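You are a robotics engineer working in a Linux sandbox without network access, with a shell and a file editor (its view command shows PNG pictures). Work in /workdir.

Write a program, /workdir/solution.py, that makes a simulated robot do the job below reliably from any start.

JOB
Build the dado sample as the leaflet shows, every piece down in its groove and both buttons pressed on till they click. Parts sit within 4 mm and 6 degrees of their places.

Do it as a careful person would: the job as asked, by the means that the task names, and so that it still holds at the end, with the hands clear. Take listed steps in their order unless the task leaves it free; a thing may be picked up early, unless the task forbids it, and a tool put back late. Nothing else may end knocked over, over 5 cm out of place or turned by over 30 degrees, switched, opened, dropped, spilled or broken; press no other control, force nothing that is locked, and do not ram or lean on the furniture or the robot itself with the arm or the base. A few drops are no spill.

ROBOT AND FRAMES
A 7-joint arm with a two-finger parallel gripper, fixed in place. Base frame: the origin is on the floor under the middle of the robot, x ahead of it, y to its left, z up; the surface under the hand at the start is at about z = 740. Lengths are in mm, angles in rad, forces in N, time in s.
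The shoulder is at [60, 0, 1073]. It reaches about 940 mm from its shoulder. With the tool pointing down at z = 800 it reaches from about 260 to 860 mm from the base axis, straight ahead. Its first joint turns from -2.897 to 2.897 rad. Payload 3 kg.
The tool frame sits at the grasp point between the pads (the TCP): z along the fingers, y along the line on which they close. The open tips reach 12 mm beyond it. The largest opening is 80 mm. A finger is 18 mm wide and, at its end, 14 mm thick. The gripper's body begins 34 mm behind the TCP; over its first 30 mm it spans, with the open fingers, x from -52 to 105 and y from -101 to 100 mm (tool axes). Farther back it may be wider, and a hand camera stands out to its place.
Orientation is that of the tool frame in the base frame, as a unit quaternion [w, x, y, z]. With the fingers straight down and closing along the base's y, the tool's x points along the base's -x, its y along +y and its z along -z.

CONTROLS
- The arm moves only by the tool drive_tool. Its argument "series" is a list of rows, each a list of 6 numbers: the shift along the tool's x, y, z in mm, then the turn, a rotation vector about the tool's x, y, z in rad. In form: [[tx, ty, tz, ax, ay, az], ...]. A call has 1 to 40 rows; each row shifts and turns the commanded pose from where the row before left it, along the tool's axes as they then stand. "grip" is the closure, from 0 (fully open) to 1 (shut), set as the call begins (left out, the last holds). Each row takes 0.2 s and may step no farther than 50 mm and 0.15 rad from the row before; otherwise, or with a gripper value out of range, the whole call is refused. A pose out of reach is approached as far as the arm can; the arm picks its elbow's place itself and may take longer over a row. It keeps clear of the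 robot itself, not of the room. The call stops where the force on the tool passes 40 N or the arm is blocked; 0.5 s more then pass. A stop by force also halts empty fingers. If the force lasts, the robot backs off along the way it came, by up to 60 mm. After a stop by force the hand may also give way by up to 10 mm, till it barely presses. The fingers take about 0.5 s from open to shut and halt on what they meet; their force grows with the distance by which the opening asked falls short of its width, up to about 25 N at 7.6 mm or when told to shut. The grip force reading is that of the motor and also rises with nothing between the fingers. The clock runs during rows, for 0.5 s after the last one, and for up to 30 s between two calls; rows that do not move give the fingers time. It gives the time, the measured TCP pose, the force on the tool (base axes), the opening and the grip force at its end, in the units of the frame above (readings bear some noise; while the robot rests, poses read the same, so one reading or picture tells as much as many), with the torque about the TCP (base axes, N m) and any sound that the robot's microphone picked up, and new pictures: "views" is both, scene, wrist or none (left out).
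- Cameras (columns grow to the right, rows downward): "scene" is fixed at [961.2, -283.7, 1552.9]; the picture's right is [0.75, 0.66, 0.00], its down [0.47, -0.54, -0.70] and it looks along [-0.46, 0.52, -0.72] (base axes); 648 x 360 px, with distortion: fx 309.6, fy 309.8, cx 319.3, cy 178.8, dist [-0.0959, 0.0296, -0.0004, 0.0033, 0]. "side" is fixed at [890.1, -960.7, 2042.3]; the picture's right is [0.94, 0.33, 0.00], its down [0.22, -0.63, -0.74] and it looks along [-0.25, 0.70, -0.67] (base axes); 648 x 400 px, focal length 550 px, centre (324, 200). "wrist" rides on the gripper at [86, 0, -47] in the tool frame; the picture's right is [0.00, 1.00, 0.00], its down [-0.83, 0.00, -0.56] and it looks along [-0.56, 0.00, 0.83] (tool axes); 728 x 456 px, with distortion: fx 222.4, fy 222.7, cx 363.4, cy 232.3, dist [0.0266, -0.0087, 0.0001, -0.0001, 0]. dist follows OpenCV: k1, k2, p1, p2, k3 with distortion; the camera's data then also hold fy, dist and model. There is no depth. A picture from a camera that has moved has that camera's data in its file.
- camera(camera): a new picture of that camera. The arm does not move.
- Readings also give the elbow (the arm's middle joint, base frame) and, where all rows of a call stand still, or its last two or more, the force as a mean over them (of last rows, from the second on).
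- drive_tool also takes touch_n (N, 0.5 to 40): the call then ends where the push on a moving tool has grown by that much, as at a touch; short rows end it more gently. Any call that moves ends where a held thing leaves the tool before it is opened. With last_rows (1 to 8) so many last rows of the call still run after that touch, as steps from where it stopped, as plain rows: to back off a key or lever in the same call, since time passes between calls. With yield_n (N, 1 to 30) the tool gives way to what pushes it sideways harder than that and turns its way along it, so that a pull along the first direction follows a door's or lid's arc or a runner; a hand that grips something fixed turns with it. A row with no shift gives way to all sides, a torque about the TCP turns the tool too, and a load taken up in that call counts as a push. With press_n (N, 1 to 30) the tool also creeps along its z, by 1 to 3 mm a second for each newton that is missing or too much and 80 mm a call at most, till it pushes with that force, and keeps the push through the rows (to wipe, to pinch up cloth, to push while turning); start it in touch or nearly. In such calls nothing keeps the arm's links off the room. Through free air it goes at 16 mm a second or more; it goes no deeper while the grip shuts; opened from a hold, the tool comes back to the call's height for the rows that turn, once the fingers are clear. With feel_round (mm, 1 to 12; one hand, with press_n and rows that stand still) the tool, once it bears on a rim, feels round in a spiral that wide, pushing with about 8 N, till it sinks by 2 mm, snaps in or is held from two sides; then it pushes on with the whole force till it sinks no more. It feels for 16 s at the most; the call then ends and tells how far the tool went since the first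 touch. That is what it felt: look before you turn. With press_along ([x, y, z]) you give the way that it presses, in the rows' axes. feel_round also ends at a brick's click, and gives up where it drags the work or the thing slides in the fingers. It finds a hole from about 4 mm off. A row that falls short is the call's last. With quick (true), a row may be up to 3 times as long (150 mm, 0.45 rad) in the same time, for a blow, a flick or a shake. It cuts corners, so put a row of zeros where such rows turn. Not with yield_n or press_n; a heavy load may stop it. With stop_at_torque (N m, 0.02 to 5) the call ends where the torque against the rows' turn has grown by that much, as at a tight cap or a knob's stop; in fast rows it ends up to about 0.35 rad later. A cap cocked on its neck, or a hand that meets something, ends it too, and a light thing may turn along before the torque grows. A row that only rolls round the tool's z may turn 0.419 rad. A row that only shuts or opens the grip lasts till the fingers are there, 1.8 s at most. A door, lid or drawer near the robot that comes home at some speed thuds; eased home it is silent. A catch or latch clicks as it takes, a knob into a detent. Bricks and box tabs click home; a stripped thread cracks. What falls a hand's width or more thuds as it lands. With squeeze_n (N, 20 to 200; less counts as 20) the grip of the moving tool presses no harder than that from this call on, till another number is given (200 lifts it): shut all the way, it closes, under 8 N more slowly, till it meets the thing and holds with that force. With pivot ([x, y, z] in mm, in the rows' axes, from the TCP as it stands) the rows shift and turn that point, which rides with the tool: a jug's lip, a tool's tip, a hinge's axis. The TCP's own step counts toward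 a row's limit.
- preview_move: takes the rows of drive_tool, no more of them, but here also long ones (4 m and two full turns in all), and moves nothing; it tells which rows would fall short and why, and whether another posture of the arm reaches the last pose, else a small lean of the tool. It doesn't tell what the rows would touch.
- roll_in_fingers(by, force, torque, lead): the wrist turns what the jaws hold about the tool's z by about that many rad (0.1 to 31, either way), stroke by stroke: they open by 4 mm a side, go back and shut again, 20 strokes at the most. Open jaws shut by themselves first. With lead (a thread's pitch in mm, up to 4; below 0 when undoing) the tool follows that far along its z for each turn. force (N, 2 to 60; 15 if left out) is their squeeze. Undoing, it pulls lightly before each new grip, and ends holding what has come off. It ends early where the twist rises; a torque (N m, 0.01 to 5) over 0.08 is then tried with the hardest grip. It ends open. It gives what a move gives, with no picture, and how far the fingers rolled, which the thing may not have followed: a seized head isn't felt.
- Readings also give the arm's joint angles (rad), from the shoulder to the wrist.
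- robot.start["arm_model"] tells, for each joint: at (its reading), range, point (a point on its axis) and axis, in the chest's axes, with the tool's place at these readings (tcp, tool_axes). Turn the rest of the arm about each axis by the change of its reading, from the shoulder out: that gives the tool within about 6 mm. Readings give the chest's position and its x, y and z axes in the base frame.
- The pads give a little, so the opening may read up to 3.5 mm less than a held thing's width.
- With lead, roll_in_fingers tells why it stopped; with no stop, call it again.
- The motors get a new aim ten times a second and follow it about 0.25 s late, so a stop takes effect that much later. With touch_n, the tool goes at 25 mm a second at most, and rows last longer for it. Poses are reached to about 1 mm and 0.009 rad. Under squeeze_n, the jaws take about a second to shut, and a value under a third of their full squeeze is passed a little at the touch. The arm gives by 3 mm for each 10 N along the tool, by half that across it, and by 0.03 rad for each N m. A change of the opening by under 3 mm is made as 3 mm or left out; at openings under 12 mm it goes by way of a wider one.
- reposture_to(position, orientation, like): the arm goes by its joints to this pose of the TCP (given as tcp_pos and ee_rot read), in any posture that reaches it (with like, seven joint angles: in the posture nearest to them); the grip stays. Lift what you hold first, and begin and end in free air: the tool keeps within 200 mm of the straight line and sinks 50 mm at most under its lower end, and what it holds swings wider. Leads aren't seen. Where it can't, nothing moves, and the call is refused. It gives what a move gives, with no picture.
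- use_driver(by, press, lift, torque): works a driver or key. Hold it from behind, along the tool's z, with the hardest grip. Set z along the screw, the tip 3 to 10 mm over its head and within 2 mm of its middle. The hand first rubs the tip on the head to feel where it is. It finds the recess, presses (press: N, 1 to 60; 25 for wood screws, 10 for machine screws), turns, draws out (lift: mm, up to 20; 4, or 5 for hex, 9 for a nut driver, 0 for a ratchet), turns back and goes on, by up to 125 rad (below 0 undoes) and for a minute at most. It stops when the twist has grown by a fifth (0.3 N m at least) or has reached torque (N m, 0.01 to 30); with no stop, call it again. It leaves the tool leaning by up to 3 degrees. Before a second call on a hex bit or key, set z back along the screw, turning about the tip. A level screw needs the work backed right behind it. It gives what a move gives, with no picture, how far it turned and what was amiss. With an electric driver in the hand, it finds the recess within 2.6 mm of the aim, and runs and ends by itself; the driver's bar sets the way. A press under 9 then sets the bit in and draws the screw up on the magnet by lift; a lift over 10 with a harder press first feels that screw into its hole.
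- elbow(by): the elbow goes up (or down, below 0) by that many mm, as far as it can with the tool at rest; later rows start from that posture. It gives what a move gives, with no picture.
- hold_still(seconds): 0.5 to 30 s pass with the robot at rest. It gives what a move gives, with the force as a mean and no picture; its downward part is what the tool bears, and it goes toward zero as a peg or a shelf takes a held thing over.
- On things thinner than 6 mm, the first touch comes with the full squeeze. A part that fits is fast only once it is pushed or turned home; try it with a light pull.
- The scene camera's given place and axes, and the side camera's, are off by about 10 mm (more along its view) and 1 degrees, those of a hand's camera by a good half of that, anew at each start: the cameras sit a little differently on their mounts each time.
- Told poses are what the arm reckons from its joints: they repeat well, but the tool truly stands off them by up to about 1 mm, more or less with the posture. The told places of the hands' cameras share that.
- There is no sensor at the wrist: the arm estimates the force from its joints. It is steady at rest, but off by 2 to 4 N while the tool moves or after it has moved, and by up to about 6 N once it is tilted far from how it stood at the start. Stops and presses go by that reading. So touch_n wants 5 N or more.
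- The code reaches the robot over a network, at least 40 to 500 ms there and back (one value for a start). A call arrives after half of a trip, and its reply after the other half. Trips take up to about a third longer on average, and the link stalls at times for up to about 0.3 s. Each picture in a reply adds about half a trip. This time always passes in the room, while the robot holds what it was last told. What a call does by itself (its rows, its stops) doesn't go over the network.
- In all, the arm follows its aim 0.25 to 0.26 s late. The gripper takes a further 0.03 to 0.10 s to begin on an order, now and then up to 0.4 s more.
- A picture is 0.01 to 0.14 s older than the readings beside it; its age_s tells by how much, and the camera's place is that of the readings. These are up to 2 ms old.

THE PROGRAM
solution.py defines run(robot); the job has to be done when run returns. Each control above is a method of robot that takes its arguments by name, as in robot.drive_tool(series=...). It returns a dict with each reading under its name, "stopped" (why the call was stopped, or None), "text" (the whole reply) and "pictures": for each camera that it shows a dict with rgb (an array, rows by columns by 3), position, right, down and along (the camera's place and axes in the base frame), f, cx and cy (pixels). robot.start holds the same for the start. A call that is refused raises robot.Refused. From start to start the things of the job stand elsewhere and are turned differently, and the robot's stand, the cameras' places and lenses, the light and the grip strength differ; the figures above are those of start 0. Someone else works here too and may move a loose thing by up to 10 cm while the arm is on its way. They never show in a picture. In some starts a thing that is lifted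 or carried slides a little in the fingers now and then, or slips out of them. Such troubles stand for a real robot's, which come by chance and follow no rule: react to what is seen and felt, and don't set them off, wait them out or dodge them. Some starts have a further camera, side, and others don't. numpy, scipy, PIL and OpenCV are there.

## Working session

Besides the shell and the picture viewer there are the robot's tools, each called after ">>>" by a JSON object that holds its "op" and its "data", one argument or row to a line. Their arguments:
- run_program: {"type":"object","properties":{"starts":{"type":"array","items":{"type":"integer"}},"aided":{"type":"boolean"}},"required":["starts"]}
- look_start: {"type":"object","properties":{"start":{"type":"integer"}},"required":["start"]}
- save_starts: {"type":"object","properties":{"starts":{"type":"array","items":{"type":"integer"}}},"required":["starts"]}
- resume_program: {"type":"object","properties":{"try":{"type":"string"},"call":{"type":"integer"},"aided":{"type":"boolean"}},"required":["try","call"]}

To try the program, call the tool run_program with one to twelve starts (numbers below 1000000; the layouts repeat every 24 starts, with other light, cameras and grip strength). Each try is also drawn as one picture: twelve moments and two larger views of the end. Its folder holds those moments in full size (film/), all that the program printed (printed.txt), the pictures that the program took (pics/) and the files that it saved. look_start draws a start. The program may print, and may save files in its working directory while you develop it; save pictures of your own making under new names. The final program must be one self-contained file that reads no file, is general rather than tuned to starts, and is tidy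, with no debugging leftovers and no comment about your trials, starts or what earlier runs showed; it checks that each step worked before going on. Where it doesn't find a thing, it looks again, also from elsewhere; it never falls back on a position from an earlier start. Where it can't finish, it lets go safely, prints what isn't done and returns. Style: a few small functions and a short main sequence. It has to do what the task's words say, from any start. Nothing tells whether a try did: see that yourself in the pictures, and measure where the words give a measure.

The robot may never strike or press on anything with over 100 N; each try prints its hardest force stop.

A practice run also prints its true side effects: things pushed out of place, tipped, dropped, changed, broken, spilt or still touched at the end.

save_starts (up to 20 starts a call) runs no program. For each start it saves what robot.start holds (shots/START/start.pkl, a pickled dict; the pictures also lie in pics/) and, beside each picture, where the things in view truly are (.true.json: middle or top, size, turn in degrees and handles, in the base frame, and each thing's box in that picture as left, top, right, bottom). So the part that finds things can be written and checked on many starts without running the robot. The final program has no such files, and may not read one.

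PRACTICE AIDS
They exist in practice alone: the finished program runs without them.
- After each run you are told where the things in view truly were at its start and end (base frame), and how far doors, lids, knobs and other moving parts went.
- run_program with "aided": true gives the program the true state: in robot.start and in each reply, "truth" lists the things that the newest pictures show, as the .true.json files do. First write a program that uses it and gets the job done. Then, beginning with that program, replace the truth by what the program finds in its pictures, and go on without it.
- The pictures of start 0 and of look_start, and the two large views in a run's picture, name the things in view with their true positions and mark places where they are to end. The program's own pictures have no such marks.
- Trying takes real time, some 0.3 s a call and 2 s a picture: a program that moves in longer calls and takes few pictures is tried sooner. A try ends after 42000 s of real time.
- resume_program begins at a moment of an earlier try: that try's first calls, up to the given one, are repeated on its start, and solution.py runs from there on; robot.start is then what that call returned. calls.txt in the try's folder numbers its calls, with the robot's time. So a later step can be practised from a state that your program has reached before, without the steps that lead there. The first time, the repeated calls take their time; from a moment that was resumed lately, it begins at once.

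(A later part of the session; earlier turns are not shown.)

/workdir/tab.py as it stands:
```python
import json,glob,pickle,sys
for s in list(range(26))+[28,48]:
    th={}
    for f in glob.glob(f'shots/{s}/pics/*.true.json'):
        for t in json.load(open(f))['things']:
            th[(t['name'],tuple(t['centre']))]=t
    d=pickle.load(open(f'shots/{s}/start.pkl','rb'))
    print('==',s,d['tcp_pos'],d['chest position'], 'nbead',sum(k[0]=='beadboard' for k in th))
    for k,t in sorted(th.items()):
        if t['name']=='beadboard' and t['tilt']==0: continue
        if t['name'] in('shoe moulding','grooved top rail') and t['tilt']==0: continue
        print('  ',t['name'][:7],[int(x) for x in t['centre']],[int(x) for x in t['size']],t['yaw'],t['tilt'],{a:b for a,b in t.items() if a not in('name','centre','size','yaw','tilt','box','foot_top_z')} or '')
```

View /workdir/runs/003_start4/pics/000_scene.png

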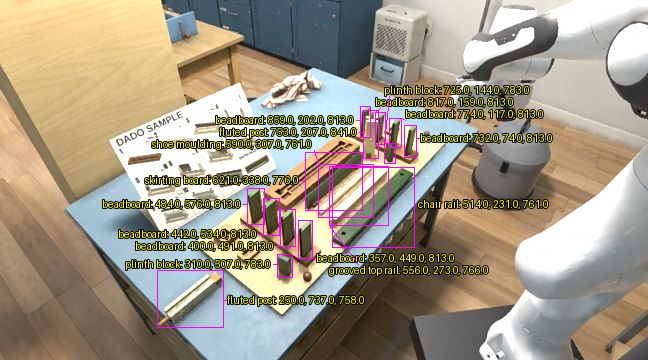

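```bash
cd /workdir; cat > cams.py <<'E'
import pickle, numpy as np
from scipy.spatial.transform import Rotation as Rot
for s in list(range(26))+[28,48]:
    d=pickle.load(open(f'shots/{s}/start.pkl','rb'))
    q=d['ee_rot']; R=Rot.from_quat([q[1],q[2],q[3],q[0]]).as_matrix()
    w=d['pictures']['wrist']
    print(s, np.round(R.T@(w['position']-d['tcp_pos']),1), np.round(R.T@w['along'],2), np.round(R.T@w['right'],2), w['f'], np.round(w['dist'],3), list(d['pictures']), d['pictures']['scene']['f'], d['pictures']['scene']['position'])
E
python3 cams.py
```

```text
0 [ 86.8  -0.7 -47.9] [-0.56 -0.    0.83] [-0.  1. -0.] 222.4 [ 0.027 -0.009  0.    -0.     0.   ] ['scene', 'wrist', 'side'] 309.6 [ 961.2 -283.7 1552.9]
1 [ 85.5  -0.6 -47.6] [-0.56 -0.    0.83] [-0.  1.  0.] 222.4 [ 0.027 -0.009  0.    -0.     0.   ] ['scene', 'wrist', 'side'] 438.8 [-307.5  761.9 1468.1]
2 [ 86.   -1.  -47.6] [-0.56  0.    0.83] [0. 1. 0.] 222.4 [ 0.027 -0.009  0.    -0.     0.   ] ['scene', 'wrist', 'side'] 416.6 [ 799.3 -614.  1817.6]
3 [ 86.   -0.8 -47.8] [-0.56  0.    0.83] [ 0.  1. -0.] 222.4 [ 0.027 -0.009  0.    -0.     0.   ] ['scene', 'wrist', 'side'] 408.6 [ 514.  -425.5 1498.8]
4 [ 86.8  -0.2 -47.8] [-0.56  0.    0.83] [-0.  1. -0.] 222.4 [ 0.027 -0.009  0.    -0.     0.   ] ['scene', 'wrist', 'side'] 381.5 [-258.2  482.  1570.1]
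5 [ 86.7  -0.9 -47.5] [-0.56 -0.    0.83] [-0.  1.  0.] 222.4 [ 0.027 -0.009  0.    -0.     0.   ] ['scene', 'wrist', 'side'] 449.8 [1040.4 -590.8 1627.6]
6 [ 86.4  -0.8 -47.6] [-0.56 -0.    0.83] [0. 1. 0.] 222.4 [ 0.027 -0.009  0.    -0.     0.   ] ['scene', 'wrist', 'side'] 370.0 [ 336.3 -310.1 1635.7]
7 [ 85.5   0.9 -47.7] [-0.56  0.    0.83] [ 0.  1. -0.] 222.4 [ 0.027 -0.009  0.    -0.     0.   ] ['scene', 'wrist', 'side'] 449.8 [ 592.3 -541.9 1753.3]
8 [ 85.2  -0.2 -47.2] [-0.56  0.    0.83] [-0.  1. -0.] 222.4 [ 0.027 -0.009  0.    -0.     0.   ] ['scene', 'wrist', 'side'] 389.1 [ -55.4  778.6 1422.7]
9 [ 85.8   1.4 -47.6] [-0.56 -0.    0.83] [-0.  1.  0.] 222.4 [ 0.027 -0.009  0.    -0.     0.   ] ['scene', 'wrist', 'side'] 396.5 [ 392.7  312.7 1423.7]
10 [ 86.4   1.  -47. ] [-0.56  0.    0.83] [-0.  1. -0.] 222.4 [ 0.027 -0.009  0.    -0.     0.   ] ['scene', 'wrist', 'side'] 353.0 [ 635.2 -349.6 1401.9]
11 [ 86.2  -0.5 -47.7] [-0.56 -0.    0.83] [0. 1. 0.] 222.4 [ 0.027 -0.009  0.    -0.     0.   ] ['scene', 'wrist', 'side'] 428.2 [ 478.6 -335.8 1742.1]
12 [ 85.7  -1.2 -47.5] [-0.56 -0.    0.83] [-0.  1.  0.] 222.4 [ 0.027 -0.009  0.    -0.     0.   ] ['scene', 'wrist', 'side'] 327.8 [-148.7  461.8 1646.1]
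13 [ 85.3   0.9 -47.4] [-0.56 -0.    0.83] [0. 1. 0.] 222.4 [ 0.027 -0.009  0.    -0.     0.   ] ['scene', 'wrist', 'side'] 449.8 [-446.8  612.9 1788.7]
14 [ 86.1  -1.  -47.8] [-0.56  0.    0.83] [-0.  1. -0.] 222.4 [ 0.027 -0.009  0.    -0.     0.   ] ['scene', 'wrist', 'side'] 449.8 [-384.3  514.7 1425.9]
15 [ 84.8  -0.9 -47.5] [-0.56  0.    0.83] [ 0.  1. -0.] 222.4 [ 0.027 -0.009  0.    -0.     0.   ] ['scene', 'wrist', 'side'] 381.6 [ 882.6 -289.7 1980.4]
16 [ 86.4  -0.5 -47.6] [-0.56  0.    0.83] [0. 1. 0.] 222.4 [ 0.027 -0.009  0.    -0.     0.   ] ['scene', 'wrist', 'side'] 301.1 [ 566.  -166.6 1685.7]
17 [ 86.9  -0.6 -47.7] [-0.56  0.    0.83] [0. 1. 0.] 222.4 [ 0.027 -0.009  0.    -0.     0.   ] ['scene', 'wrist', 'side'] 373.2 [ 286.1  284.8 1782.5]
18 [ 85.6   0.8 -47.5] [-0.56 -0.    0.83] [0. 1. 0.] 222.4 [ 0.027 -0.009  0.    -0.     0.   ] ['scene', 'wrist', 'side'] 449.8 [-365.9  693.7 1870.3]
19 [ 87.5  -0.4 -47.3] [-0.56 -0.    0.83] [-0.  1. -0.] 222.4 [ 0.027 -0.009  0.    -0.     0.   ] ['scene', 'wrist', 'side'] 449.8 [-597.5  758.7 1618. ]
20 [ 86.    0.6 -47.6] [-0.56  0.    0.83] [ 0.  1. -0.] 222.4 [ 0.027 -0.009  0.    -0.     0.   ] ['scene', 'wrist', 'side'] 383.9 [-325.7  875.1 1495.3]
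21 [ 85.6   0.9 -47.2] [-0.56 -0.    0.83] [0. 1. 0.] 222.4 [ 0.027 -0.009  0.    -0.     0.   ] ['scene', 'wrist', 'side'] 423.6 [-377.8  489.9 1457.5]
22 [ 87.1  -0.  -47.7] [-0.56  0.    0.83] [0. 1. 0.] 222.4 [ 0.027 -0.009  0.    -0.     0.   ] ['scene', 'wrist', 'side'] 408.7 [-203.4  487.4 1492.6]
23 [ 86.9  -0.4 -47.8] [-0.56 -0.    0.83] [-0.  1.  0.] 222.4 [ 0.027 -0.009  0.    -0.     0.   ] ['scene', 'wrist', 'side'] 376.2 [-125.3  538.9 1688.8]
24 [ 86.   -1.4 -47.5] [-0.56 -0.    0.83] [-0.  1.  0.] 222.4 [ 0.027 -0.009  0.    -0.     0.   ] ['scene', 'wrist', 'side'] 449.8 [-329.7  268.3 1395.2]
25 [ 85.1   0.6 -47.8] [-0.56  0.    0.83] [-0.  1. -0.] 222.4 [ 0.027 -0.009  0.    -0.     0.   ] ['scene', 'wrist', 'side'] 339.7 [ 480.5 -234.2 1708. ]
28 [ 86.7   0.  -47.6] [-0.56 -0.    0.83] [0. 1. 0.] 222.4 [ 0.027 -0.009  0.    -0.     0.   ] ['scene', 'wrist', 'side'] 353.5 [ 444.6 -267.2 1706.9]
48 [ 85.3  -1.1 -47.3] [-0.56  0.    0.83] [ 0.  1. -0.] 222.4 [ 0.027 -0.009  0.    -0.     0.   ] ['scene', 'wrist', 'side'] 426.4 [-270.4  410.2 1469.5]
```

```bash
cd /workdir; python3 -c "
import cv2
for c,box in [('scene',(350,40,490,190)),('side',(330,50,470,200))]:
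    im=cv2.imread(f'shots/0/pics/000_{c}.png')
    x0,y0,x1,y1=box
    cv2.imwrite(f'v/z_{c}.png',cv2.resize(im[y0:y1,x0:x1],None,fx=5,fy=5,interpolation=cv2.INTER_CUBIC))
a=cv2.imread('v/z_scene.png');b=cv2.imread('v/z_side.png')
cv2.imwrite('v/z.png',cv2.hconcat([a,b]))
"
```

```text
(no output)
```

View /workdir/v/z.png

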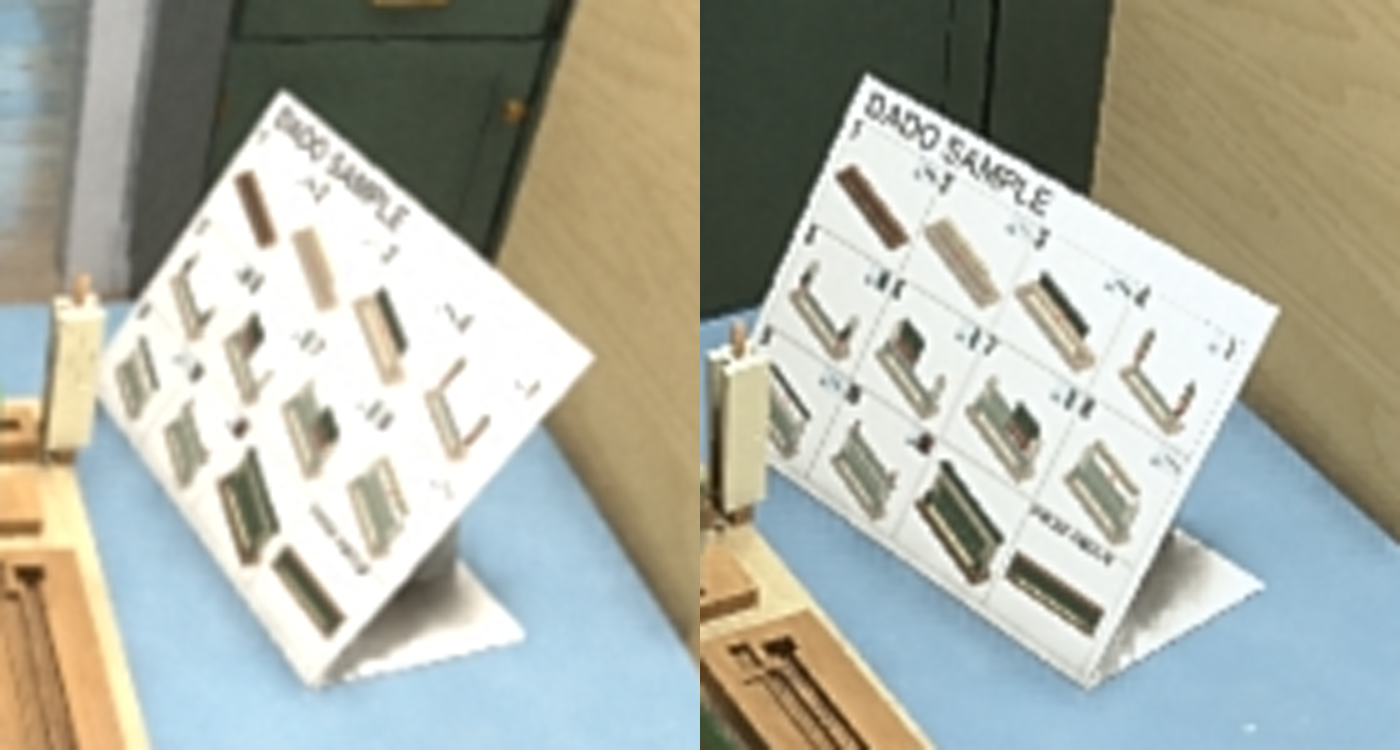

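```bash
cd /workdir; cat > geo.py <<'E'
import numpy as np, cv2, pickle, json
from scipy.spatial.transform import Rotation as Rot
def K_of(p): return np.array([[p['f'],0,p['cx']],[0,p.get('fy',p['f']),p['cy']],[0,0,1.]])
def D_of(p): return np.array(p.get('dist',[0,0,0,0,0]),float)
def R_of(p): return np.array([p['right'],p['down'],p['along']],float).T
def ray(p,uv):
    n=cv2.undistortPoints(np.array(uv,float).reshape(-1,1,2),K_of(p),D_of(p)).reshape(-1,2)
    d=np.c_[n,np.ones(len(n))]@R_of(p).T
    return d/np.linalg.norm(d,axis=1)[:,None]
def proj(p,X):
    X=(np.array(X,float).reshape(-1,3)-p['position'])@R_of(p)
    return cv2.projectPoints(X,np.zeros(3),np.zeros(3),K_of(p),D_of(p))[0].reshape(-1,2)
def tri(obs):
    A=np.zeros((3,3));b=np.zeros(3)
    for p,uv in obs:
        d=ray(p,uv)[0];M=np.eye(3)-np.outer(d,d);A+=M;b+=M@np.array(p['position'])
    return np.linalg.solve(A,b)
def onz(p,uv,z):
    d=ray(p,uv);o=np.array(p['position'])
    return o+d*((z-o[2])/d[:,2])[:,None]
E
python3 -c "
from geo import *
d=pickle.load(open('shots/0/start.pkl','rb'))['pictures']
for a,b in [((282,90),(866,72)),((595,356),(1280,310)),((312,688),(1088,688))]:
    print(tri([(d['scene'],(350+a[0]/5,40+a[1]/5)),(d['side'],(330+(b[0]-700)/5,50+b[1]/5))]))
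print(onz(d['wrist'],[(617,184)],740))
"
```

```text
[378.97905051 961.0242269  971.10858136]
[748.0988646  767.70217392 949.32915122]
[678.69071859 574.04300312 720.84421437]
[[321.81415642 787.10557054 740.        ]]
```

```bash
cd /workdir
cat > solution.py <<'E'
import numpy as np
from scipy.spatial.transform import Rotation as Rot

def pose(r):
    q=r['ee_rot']; return np.array(r['tcp_pos'],float), Rot.from_quat([q[1],q[2],q[3],q[0]]).as_matrix()
class Arm:
    def __init__(s,robot):
        s.robot=robot; s.r=robot.start
        p,R=pose(s.r); w=s.r['pictures']['wrist']
        s.cp=R.T@(np.array(w['position'])-p); s.cR=R.T@np.array([w['right'],w['down'],w['along']]).T
    def go(s,p1,R1,step=40,**kw):
        p,R=pose(s.r); p1=np.array(p1,float)
        rv=Rot.from_matrix(R.T@R1).as_rotvec()
        n=int(max(1,np.ceil(np.linalg.norm(p1-p)/step),np.ceil(np.linalg.norm(rv)/0.14)))
        rows=[]
        for i in range(n):
            Ri=R@Rot.from_rotvec(rv*i/n).as_matrix()
            rows.append([*(Ri.T@(p1-p)/n),*(rv/n)])
        rows=[[float(x) for x in r] for r in rows]+[[0]*6]
        s.r=s.robot.drive_tool(series=rows,**kw)
        pp,RR=pose(s.r)
        print('go',np.round(p1,1),'err',np.round(pp-p1,1),np.round(Rot.from_matrix(R1.T@RR).as_rotvec(),4),s.r['stopped'],s.r['t'],s.r['ft_force'])
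        return s.r
    def cam_pose(s,target,along,down,dist):
        a=np.array(along,float);a/=np.linalg.norm(a)
        d=np.array(down,float);d-=a*(a@d);d/=np.linalg.norm(d)
        C=np.array([np.cross(d,a),d,a]).T
        R=Rot.from_matrix(C@s.cR.T).as_matrix()
        return np.array(target)-a*dist-R@s.cp,R

def run(robot):
    A=Arm(robot)
    BL=np.array([322,787,742.]);BR=np.array([683,572,742.]);TL=np.array([412,940,975.])
    e1=(BR-BL)/np.linalg.norm(BR-BL);e2=TL-BL;e2-=e1*(e1@e2);e2/=np.linalg.norm(e2)
    n=np.cross(e1,e2)
    p,R=pose(A.r)
    A.go(p+[0,0,80],R)
    for (a,b,d) in [(210,170,260),(70,240,150),(210,240,150),(350,240,150),(350,150,150),(210,150,150),(70,150,160)]:
        A.go(*A.cam_pose(BL+a*e1+b*e2,-n,e2,d),views='wrist')
    print(A.r['text'])
E
```

```text
(no output)
```

>>> {"op": "run_program", "data": {
  "starts": [0]
}}

```text
start 0: the program ran to its end; ended at 11 s after 8 calls; force stops 0; side effects: none; picture: runs/004_start0/film.png
truly, at the start (base frame, mm): beadboard middle [251.0, 414.0, 813.0], turned -45.0 degrees; beadboard middle [294.0, 456.0, 813.0], turned -45.0 degrees; beadboard middle [336.0, 498.0, 813.0], turned -45.0 degrees; beadboard middle [378.0, 541.0, 813.0], turned -45.0 degrees; fluted post middle [381.0, 647.0, 841.0], turned 50.0 degrees; plinth block middle [209.0, 475.0, 783.0], turned 130.0 degrees; beadboard middle [626.0, 39.0, 813.0], turned -45.0 degrees; beadboard middle [668.0, 81.0, 813.0], turned -45.0 degrees; beadboard middle [711.0, 124.0, 813.0], turned -45.0 degrees; beadboard middle [753.0, 166.0, 813.0], turned -45.0 degrees; fluted post middle [792.0, 270.0, 829.0], turned 122.0 degrees; plinth block middle [845.0, 173.0, 783.0], turned 131.0 degrees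; skirting board middle [515.0, 303.0, 776.0], turned -45.0 degrees; shoe moulding middle [484.0, 271.0, 761.0], turned -45.0 degrees; grooved top rail middle [450.0, 237.0, 766.0], turned -45.0 degrees; chair rail middle [408.0, 196.0, 761.0], turned -45.0 degrees
truly, at the end (base frame, mm): beadboard middle [251.0, 414.0, 813.0], turned -45.0 degrees; beadboard middle [294.0, 456.0, 813.0], turned -45.0 degrees; beadboard middle [336.0, 498.0, 813.0], turned -45.0 degrees; beadboard middle [378.0, 541.0, 813.0], turned -45.0 degrees; fluted post middle [381.0, 647.0, 841.0], turned 50.0 degrees; plinth block middle [209.0, 475.0, 783.0], turned 130.0 degrees; beadboard middle [626.0, 39.0, 813.0], turned -45.0 degrees; beadboard middle [668.0, 81.0, 813.0], turned -45.0 degrees; beadboard middle [711.0, 124.0, 813.0], turned -45.0 degrees; beadboard middle [753.0, 166.0, 813.0], turned -45.0 degrees; fluted post middle [792.0, 270.0, 829.0], turned 122.0 degrees; plinth block middle [845.0, 173.0, 783.0], turned 131.0 degrees; skirting board middle [515.0, 303.0, 776.0], turned -45.0 degrees; shoe moulding middle [484.0, 271.0, 761.0], turned -45.0 degrees; grooved top rail middle [450.0, 237.0, 766.0], turned -45.0 degrees; chair rail middle [408.0, 196.0, 761.0], turned -45.0 degrees
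go [ 266.9  381.5 1115.9] err [ 0.2 -0.2  0. ] [0. 0. 0.] None 1.2 [0.3, -1.3, -1.5]
go [ 498.5  674.5 1016.9] err [-0.2  0.5 -0.5] [ 0.0017 -0.002   0.0022] None 4.1 [-1.3, -1.3, 0.0]
go [ 444.7  857.8 1005.9] err [  29.9 -104.6    6.3] [ 0.0004 -0.0002  0.0007] None 5.8 [-1.0, -0.4, -0.2]
go [ 565.   786.2 1005.9] err [-89.4 -32.8   6.6] [ 0.0004 -0.0002  0.0007] None 6.7 [-0.8, -0.3, 0.6]
go [ 685.3  714.5 1005.9] err [-205.8   36.6    5.5] [ 0.0004 -0.0002  0.0007] None 7.6 [-1.1, 0.0, 0.3]
go [657.4 667.7 934.3] err [-129.7   58.3   55.7] [-0.0027 -0.0023  0.0029] None 8.7 [-0.8, 0.5, 0.1]
go [537.1 739.3 934.3] err [ -8.5 -12.9  46.5] [-0.001  -0.0013  0.0027] None 9.7 [-1.2, -1.0, 0.1]
go [412.8 804.1 940.4] err [ 55.8 -40.1  19.5] [-0.0012 -0.0031 -0.0046] None 11.0 [-0.1, -0.5, -0.9]
t: 11.0
tcp_pos: [468.6, 764.0, 959.9]
ee_rot: [0.141, -0.49, 0.856, 0.08]
ft_force: [-0.1, -0.5, -0.9]
moment: [0.15, -0.12, 0.0]
gripper_width: 79.9
gripper_force: 0.0
joint angles: [1.08, 1.253, 0.005, 0.44, -0.021, 1.124, 0.049]
elbow: [213.1, 288.0, 1092.8]
out of reach, approached as far as the arm can: row 3 (row 3: the arm is stretched; short by 36.0 mm and 0.0 rad)
joints allow a turn about the tool's z of: [2.094, -3.665]
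chest position: [0.2, 0.0, 1072.9]
chest axes: [[1.0, 0.0001, 0.0], [-0.0001, 1.0, 0.0], [0.0, 0.0, 1.0]]
```

```bash
cd /workdir; ls runs/004_start0 runs/004_start0/pics runs/004_start0/film; cat runs/004_start0/calls.txt | cut -c1-200; python3 -c "
import cv2,glob
f=sorted(glob.glob('runs/004_start0/pics/*wrist.png'))
im=[cv2.resize(cv2.rotate(cv2.imread(x),cv2.ROTATE_180),None,fx=1,fy=1) for x in f[-7:]]
im.append(im[0])
cv2.imwrite('v/z.png',cv2.vconcat([cv2.hconcat(im[2*i:2*i+2]) for i in range(4)]))
"
```

```text
runs/004_start0:
calls.txt
film
film.png
pics
printed.txt
solution.py

runs/004_start0/film:
00_0s.png
01_0s.png
02_6s.png
03_6s.png
04_6s.png
05_6s.png
06_11s.png
07_11s.png
08_11s.png
09_11s.png
10_11s.png
11_11s.png

runs/004_start0/pics:
000_scene.json
000_scene.png
000_side.json
000_side.png
000_wrist.json
000_wrist.png
002_wrist.json
002_wrist.png
003_wrist.json
003_wrist.png
005_wrist.json
005_wrist.png
006_wrist.json
006_wrist.png
007_wrist.json
007_wrist.png
008_wrist.json
008_wrist.png
009_wrist.json
009_wrist.png
1 1.2 s drive_tool
2 4.1 s drive_tool
3 5.8 s drive_tool
4 6.7 s drive_tool
5 7.6 s drive_tool
6 8.7 s drive_tool
7 9.7 s drive_tool
8 11.0 s drive_tool
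```

View /workdir/v/z.png

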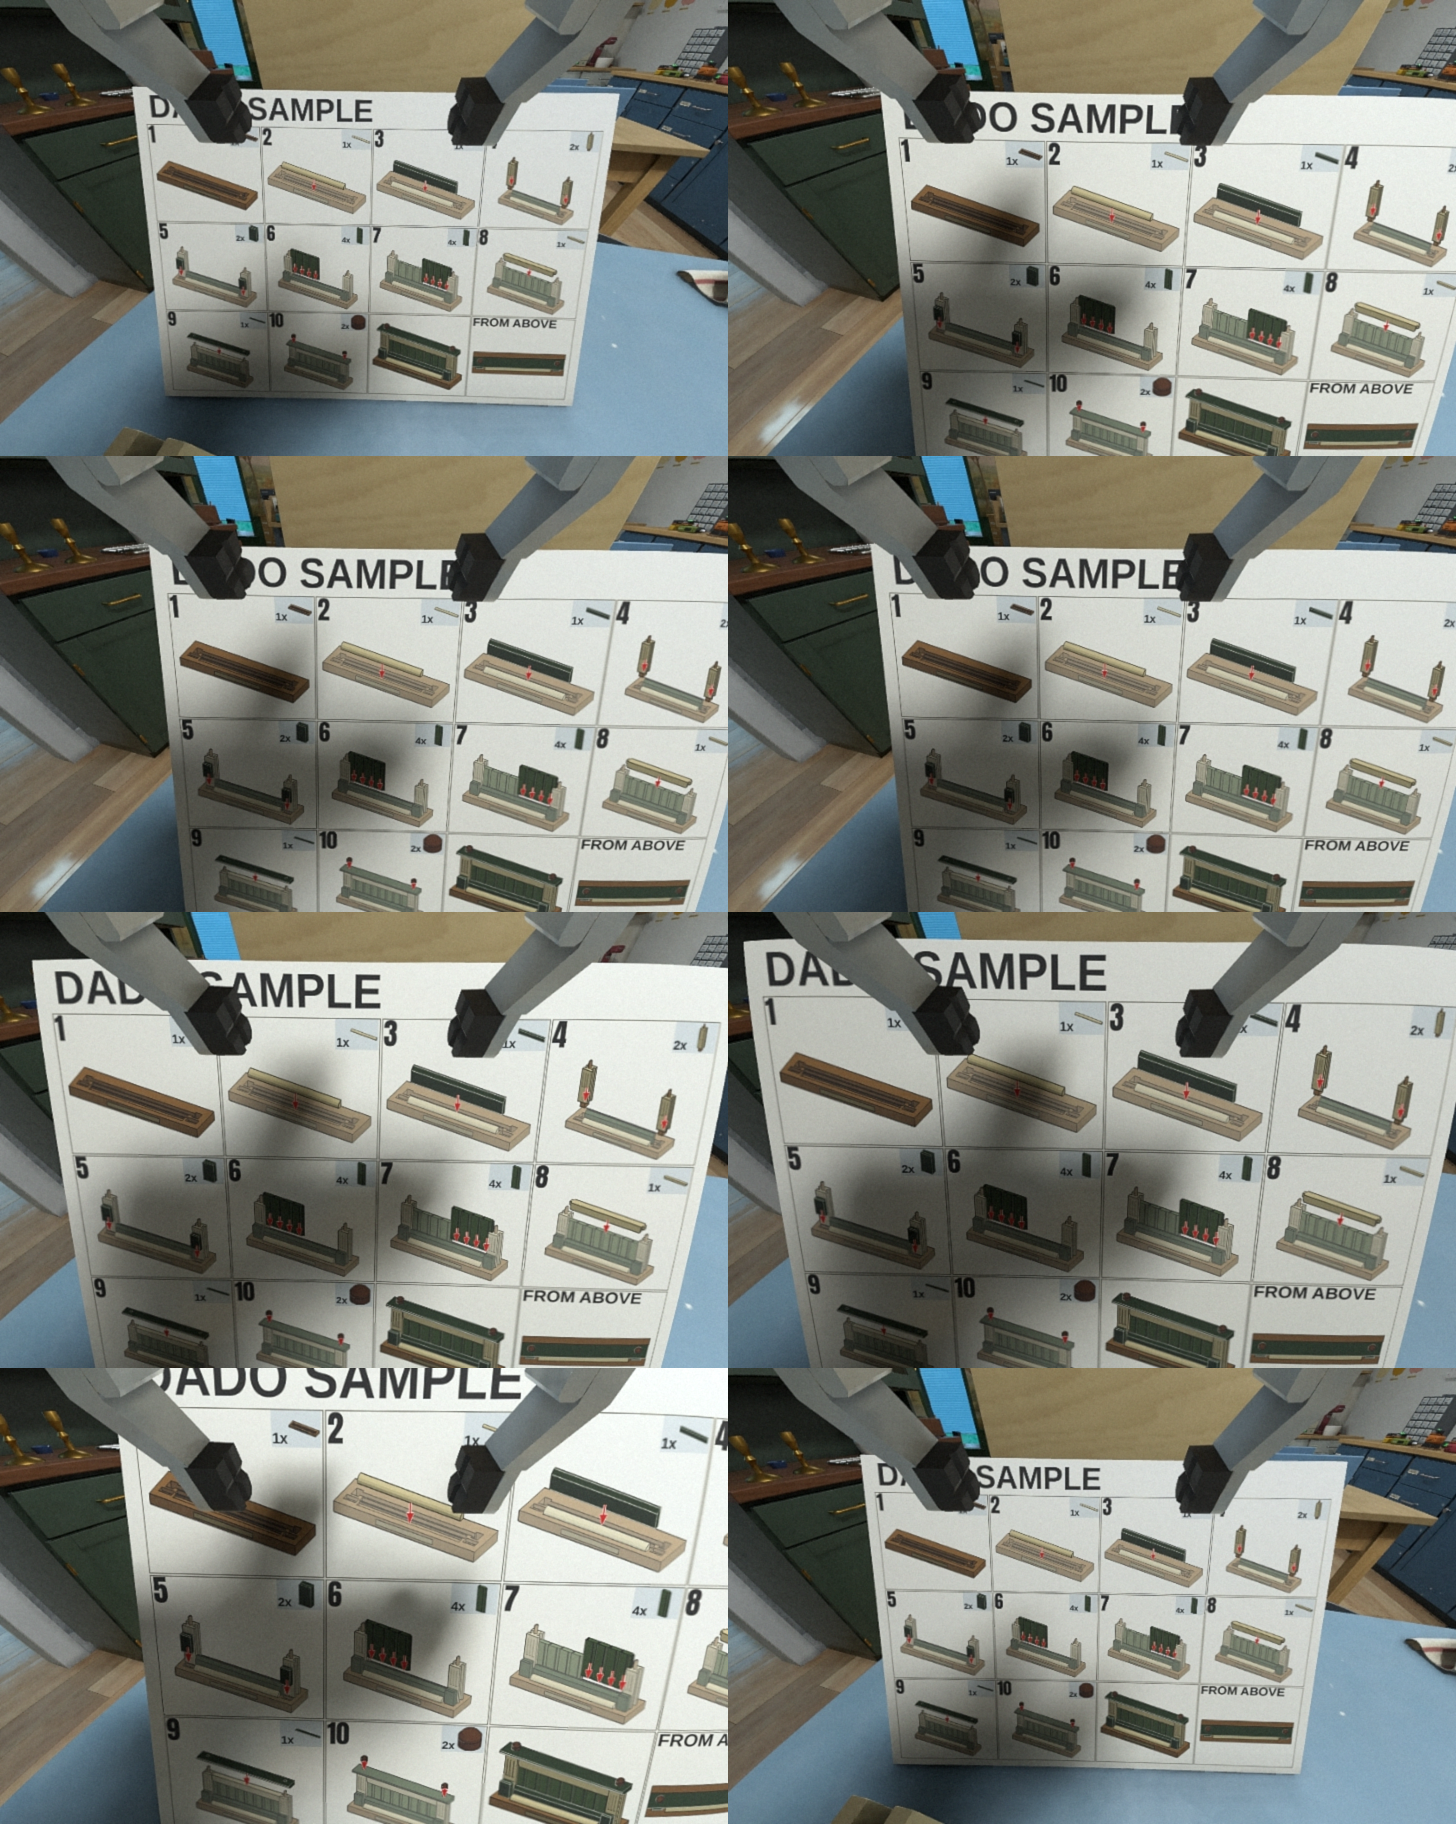

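```bash
cd /workdir
cat > dev.py <<'E'
import numpy as np, pickle
from scipy.spatial.transform import Rotation as Rot
def pose(r):
    q=r['ee_rot']; return np.array(r['tcp_pos'],float), Rot.from_quat([q[1],q[2],q[3],q[0]]).as_matrix()
class Arm:
    def __init__(s,robot):
        s.robot=robot; s.r=robot.start; s.log=[]
        p,R=pose(s.r); w=s.r['pictures']['wrist']
        s.cp=R.T@(np.array(w['position'])-p); s.cR=R.T@np.array([w['right'],w['down'],w['along']]).T
    def go(s,p1,R1,step=40,quiet=True,**kw):
        p,R=pose(s.r); p1=np.array(p1,float)
        rv=Rot.from_matrix(R.T@R1).as_rotvec()
        n=int(max(1,np.ceil(np.linalg.norm(p1-p)/step),np.ceil(np.linalg.norm(rv)/0.14)))
        rows=[]
        for i in range(n):
            Ri=R@Rot.from_rotvec(rv*i/n).as_matrix()
            rows.append([*(Ri.T@(p1-p)/n),*(rv/n)])
        rows=[[float(x) for x in r] for r in rows]+[[0]*6]*3
        s.r=s.robot.drive_tool(series=rows,**kw)
        pp,RR=pose(s.r)
        if not quiet or s.r['stopped'] or np.linalg.norm(pp-p1)>2:
            print('go',np.round(p1,1),'err',np.round(pp-p1,1),np.round(Rot.from_matrix(R1.T@RR).as_rotvec(),4),s.r['stopped'],s.r['t'],s.r['ft_force'])
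        if s.r.get('pictures'): s.log.append({k:v for k,v in s.r.items()})
        return s.r
    def cam_pose(s,target,along,down,dist):
        a=np.array(along,float);a/=np.linalg.norm(a)
        d=np.array(down,float);d-=a*(a@d);d/=np.linalg.norm(d)
        C=np.array([np.cross(d,a),d,a]).T
        R=Rot.from_matrix(C@s.cR.T).as_matrix()
        return np.array(target)-a*dist-R@s.cp,R
    def save(s,name): pickle.dump(s.log,open(name,'wb'))
E
cat dev.py > solution.py; cat >> solution.py <<'E'
def run(robot):
    A=Arm(robot)
    O=np.array([514.8,302.6,0]);U=np.array([1,-1,0])/2**.5;V=np.array([1,1,0])/2**.5;Z=np.array([0,0,1.])
    def W(u,v,z): return O+u*U+v*V+z*Z
    def D(u,v,z): return u*U+v*V+z*Z
    def shot(t,a,d,dist):
        p,R=A.cam_pose(W(*t),D(*a),D(*d),dist)
        p0,R0=pose(A.r)
        A.go([p0[0],p0[1],max(p0[2],1010)],R0)
        A.go([p[0],p[1],max(p[2],1010)],R)
        A.go(p,R,views='wrist')
    dn=(0,0,-1)
    shot((0,0,760),dn,(0,1,0),400)
    shot((0,60,775),dn,(0,1,0),200)
    shot((-110,60,775),dn,(0,1,0),125)
    shot((0,60,775),dn,(0,1,0),125)
    shot((110,60,775),dn,(0,1,0),125)
    shot((110,-70,775),dn,(0,1,0),135)
    shot((-110,-70,775),dn,(0,1,0),135)
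    shot((-110,-20,775),(0,1,-1),(0,1,0),150)
    shot((110,-20,775),(0,1,-1),(0,1,0),150)
    shot((265,-20,874),dn,(0,1,0),125)
    shot((-265,-50,874),dn,(0,1,0),125)
    shot((-265,-50,830),(0,1,-0.8),(0,1,0),190)
    shot((-130,-40,770),(-0.6,0,-1),(-1,0,0),230)
    shot((130,-40,770),(-0.6,0,-1),(-1,0,0),170)
    shot((-130,-40,770),(0.6,0,-1),(1,0,0),170)
    shot((-339,149,930),dn,(0,1,0),125)
    shot((219,173,918),dn,(0,1,0),125)
    shot((-340,-95,814),dn,(0,1,0),190)
    A.save('log.pkl')
E
```

```text
(no output)
```

>>> {"op": "run_program", "data": {
  "starts": [0]
}}

```text
start 0: the program ran to its end; ended at 113 s after 54 calls; force stops 0; side effects: none; picture: runs/005_start0/film.png
truly, at the start (base frame, mm): beadboard middle [251.0, 414.0, 813.0], turned -45.0 degrees; beadboard middle [294.0, 456.0, 813.0], turned -45.0 degrees; beadboard middle [336.0, 498.0, 813.0], turned -45.0 degrees; beadboard middle [378.0, 541.0, 813.0], turned -45.0 degrees; fluted post middle [381.0, 647.0, 841.0], turned 50.0 degrees; plinth block middle [209.0, 475.0, 783.0], turned 130.0 degrees; beadboard middle [626.0, 39.0, 813.0], turned -45.0 degrees; beadboard middle [668.0, 81.0, 813.0], turned -45.0 degrees; beadboard middle [711.0, 124.0, 813.0], turned -45.0 degrees; beadboard middle [753.0, 166.0, 813.0], turned -45.0 degrees; fluted post middle [792.0, 270.0, 829.0], turned 122.0 degrees; plinth block middle [845.0, 173.0, 783.0], turned 131.0 degrees; skirting board middle [515.0, 303.0, 776.0], turned -45.0 degrees; shoe moulding middle [484.0, 271.0, 761.0], turned -45.0 degrees; grooved top rail middle [450.0, 237.0, 766.0], turned -45.0 degrees; chair rail middle [408.0, 196.0, 761.0], turned -45.0 degrees
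truly, at the end (base frame, mm): beadboard middle [251.0, 414.0, 813.0], turned -45.0 degrees; beadboard middle [294.0, 456.0, 813.0], turned -45.0 degrees; beadboard middle [336.0, 498.0, 813.0], turned -45.0 degrees; beadboard middle [378.0, 541.0, 813.0], turned -45.0 degrees; fluted post middle [381.0, 647.0, 841.0], turned 50.0 degrees; plinth block middle [209.0, 475.0, 783.0], turned 130.0 degrees; beadboard middle [626.0, 39.0, 813.0], turned -45.0 degrees; beadboard middle [668.0, 81.0, 813.0], turned -45.0 degrees; beadboard middle [711.0, 124.0, 813.0], turned -45.0 degrees; beadboard middle [753.0, 166.0, 813.0], turned -45.0 degrees; fluted post middle [878.0, 325.0, 755.0], turned 122.0 degrees; plinth block middle [845.0, 173.0, 783.0], turned 131.0 degrees; skirting board middle [515.0, 303.0, 776.0], turned -45.0 degrees; shoe moulding middle [484.0, 271.0, 761.0], turned -45.0 degrees; grooved top rail middle [450.0, 237.0, 766.0], turned -45.0 degrees; chair rail middle [408.0, 196.0, 761.0], turned -45.0 degrees
go [ 666.2  299.5 1010. ] err [-27.9  25.6  -0.9] [-0.0032 -0.0016 -0.0065] None 28.4 [-0.2, 0.9, -0.1]
go [ 666.9  298.2 1010. ] err [ -2.8  -1.3 -40.2] [ 0.0018 -0.0043 -0.0006] None 33.6 [-1.0, -0.1, 0.3]
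go [ 392.7  369.3 1010. ] err [ 8.4 -8.9  0.9] [-0.0069  0.0027  0.1745] None 101.7 [-0.2, -1.5, -0.3]
go [392.7 369.3 863. ] err [  5.7  -7.  136.3] [-0.006  -0.0062  0.1656] None 102.6 [-0.2, -1.0, 0.8]
go [ 411.6  679.9 1010. ] err [-1.350e+01 -3.163e+02  1.000e-01] [-0.5548 -0.3985  1.663 ] None 105.0 [0.2, -0.6, -0.2]
go [411.6 679.9 966.6] err [ -15.3 -314.5   43.7] [-0.5578 -0.394   1.6567] None 105.8 [0.6, -1.3, 0.2]
go [ 823.2  302.3 1010. ] err [-4.268e+02  6.300e+01  3.000e-01] [-0.5578 -0.394   1.6567] None 108.2 [0.6, -1.3, 0.2]
go [823.2 302.3 954.6] err [-426.    62.9   55.6] [-0.5499 -0.3889  1.6568] None 109.1 [0.4, 0.1, -0.3]
go [ 238.4  508.1 1010. ] err [ 157.7 -141.7    0.2] [-0.5499 -0.3889  1.6568] None 111.6 [-0.1, -1.1, -0.3]
go [238.4 508.1 915.6] err [ 155.9 -140.7   94.7] [-0.5477 -0.3903  1.65  ] None 112.5 [0.6, -0.6, -0.1]
```

```bash
cd /workdir; ls runs/005_start0 runs/005_start0/pics | tr '\n' ' '; ls *.pkl; cat > mont.py <<'E'
import cv2,glob,sys,numpy as np
def mont(files,out='v/z.png',cols=2,scale=1):
    im=[cv2.imread(x) if isinstance(x,str) else x for x in files]
    im=[cv2.resize(x,None,fx=scale,fy=scale,interpolation=cv2.INTER_CUBIC if scale>1 else cv2.INTER_AREA) for x in im]
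    h=max(x.shape[0] for x in im);w=max(x.shape[1] for x in im)
    im=[cv2.copyMakeBorder(x,0,h-x.shape[0],0,w-x.shape[1],cv2.BORDER_CONSTANT) for x in im]
    while len(im)%cols: im.append(im[0]*0)
    cv2.imwrite(out,cv2.vconcat([cv2.hconcat(im[i:i+cols]) for i in range(0,len(im),cols)]))
if __name__=='__main__':
    f=sorted(glob.glob(f'runs/{sys.argv[1]}*/pics/*wrist.png'))
    mont([f[int(i)] for i in sys.argv[2].split(',')],cols=int(sys.argv[3]) if len(sys.argv)>3 else 2,scale=float(sys.argv[4]) if len(sys.argv)>4 else 1)
E
python3 mont.py 005 1,2,3,4,5,6
```

```text
runs/005_start0: calls.txt film film.png log.pkl pics printed.txt solution.py  runs/005_start0/pics: 000_scene.json 000_scene.png 000_side.json 000_side.png 000_wrist.json 000_wrist.png 003_wrist.json 003_wrist.png 007_wrist.json 007_wrist.png 011_wrist.json 011_wrist.png 015_wrist.json 015_wrist.png 019_wrist.json 019_wrist.png 023_wrist.json 023_wrist.png 027_wrist.json 027_wrist.png 031_wrist.json 031_wrist.png 035_wrist.json 035_wrist.png 039_wrist.json 039_wrist.png 044_wrist.json 044_wrist.png 048_wrist.json 048_wrist.png 052_wrist.json 052_wrist.png 056_wrist.json 056_wrist.png 060_wrist.json 060_wrist.png 063_wrist.json 063_wrist.png 067_wrist.json 067_wrist.png 070_wrist.json 070_wrist.png ls: cannot access '*.pkl': No such file or directory
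```

View /workdir/v/z.png

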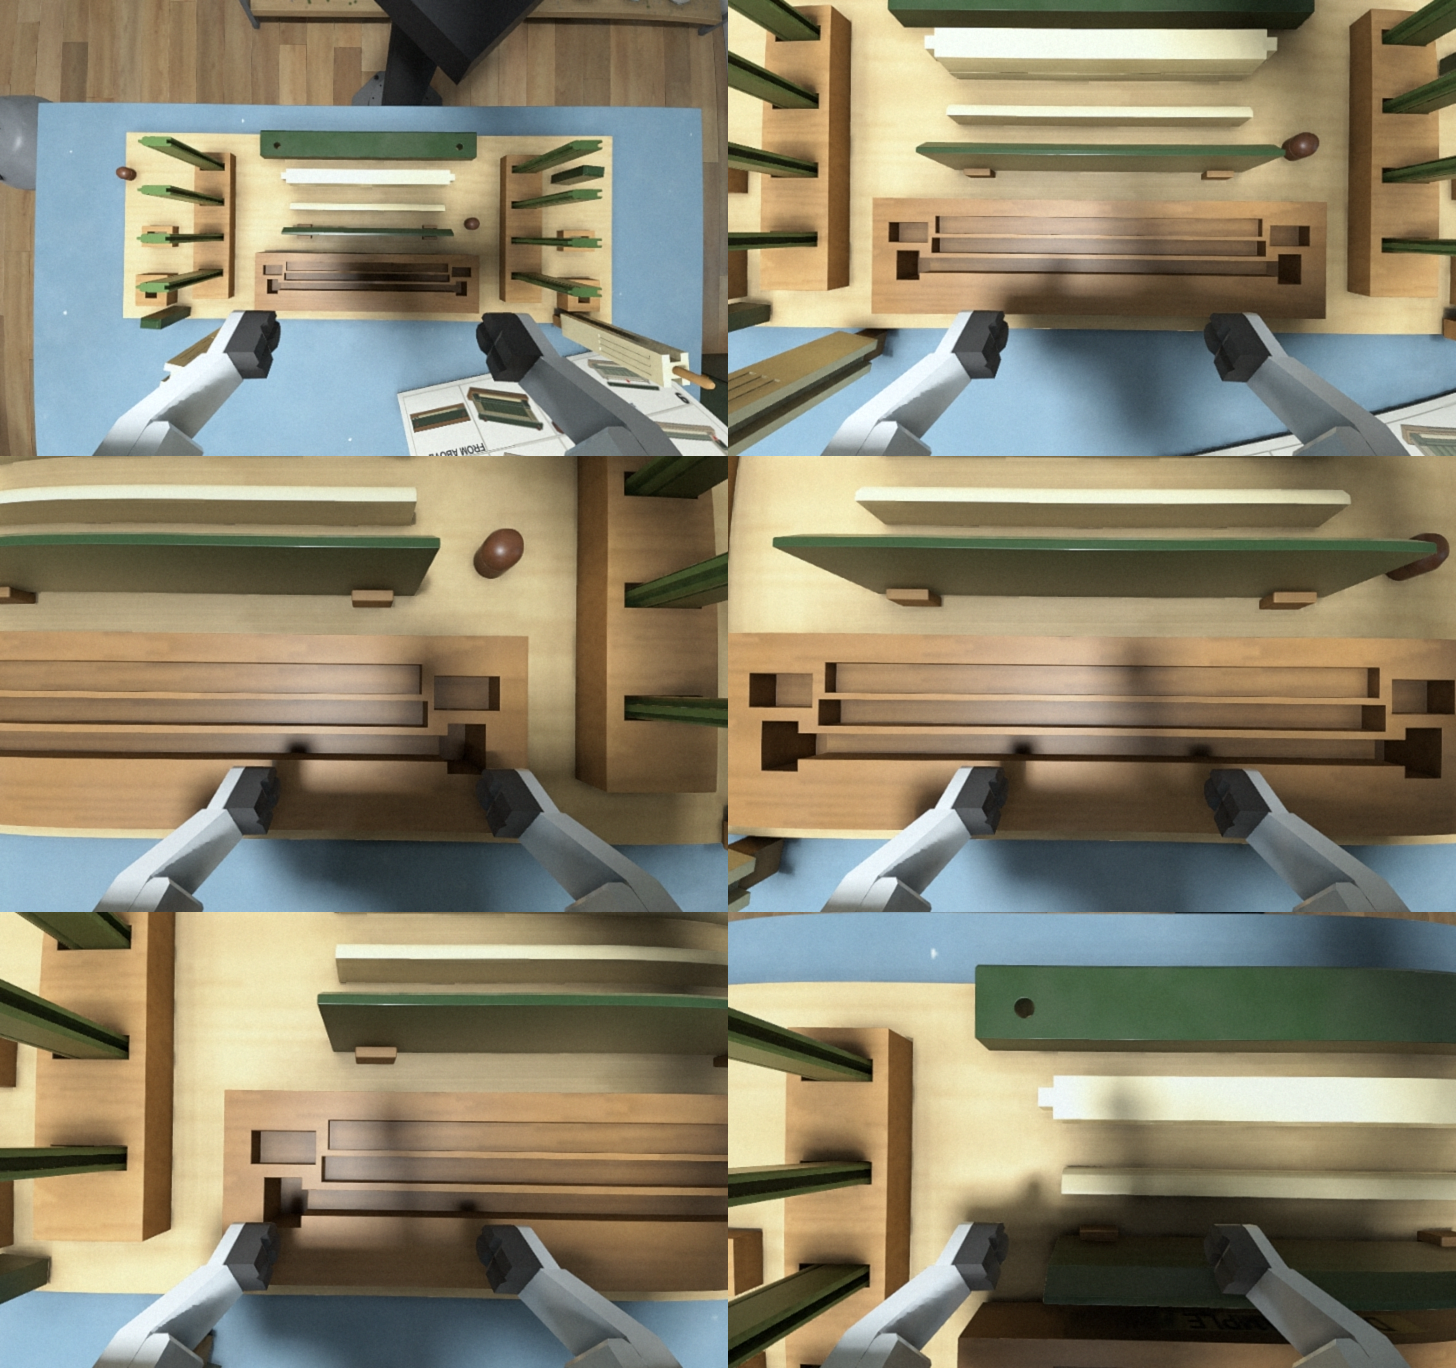

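```bash
cd /workdir; python3 mont.py 005 8,9,10,11,12,13,14,15
```

```text
(no output)
```

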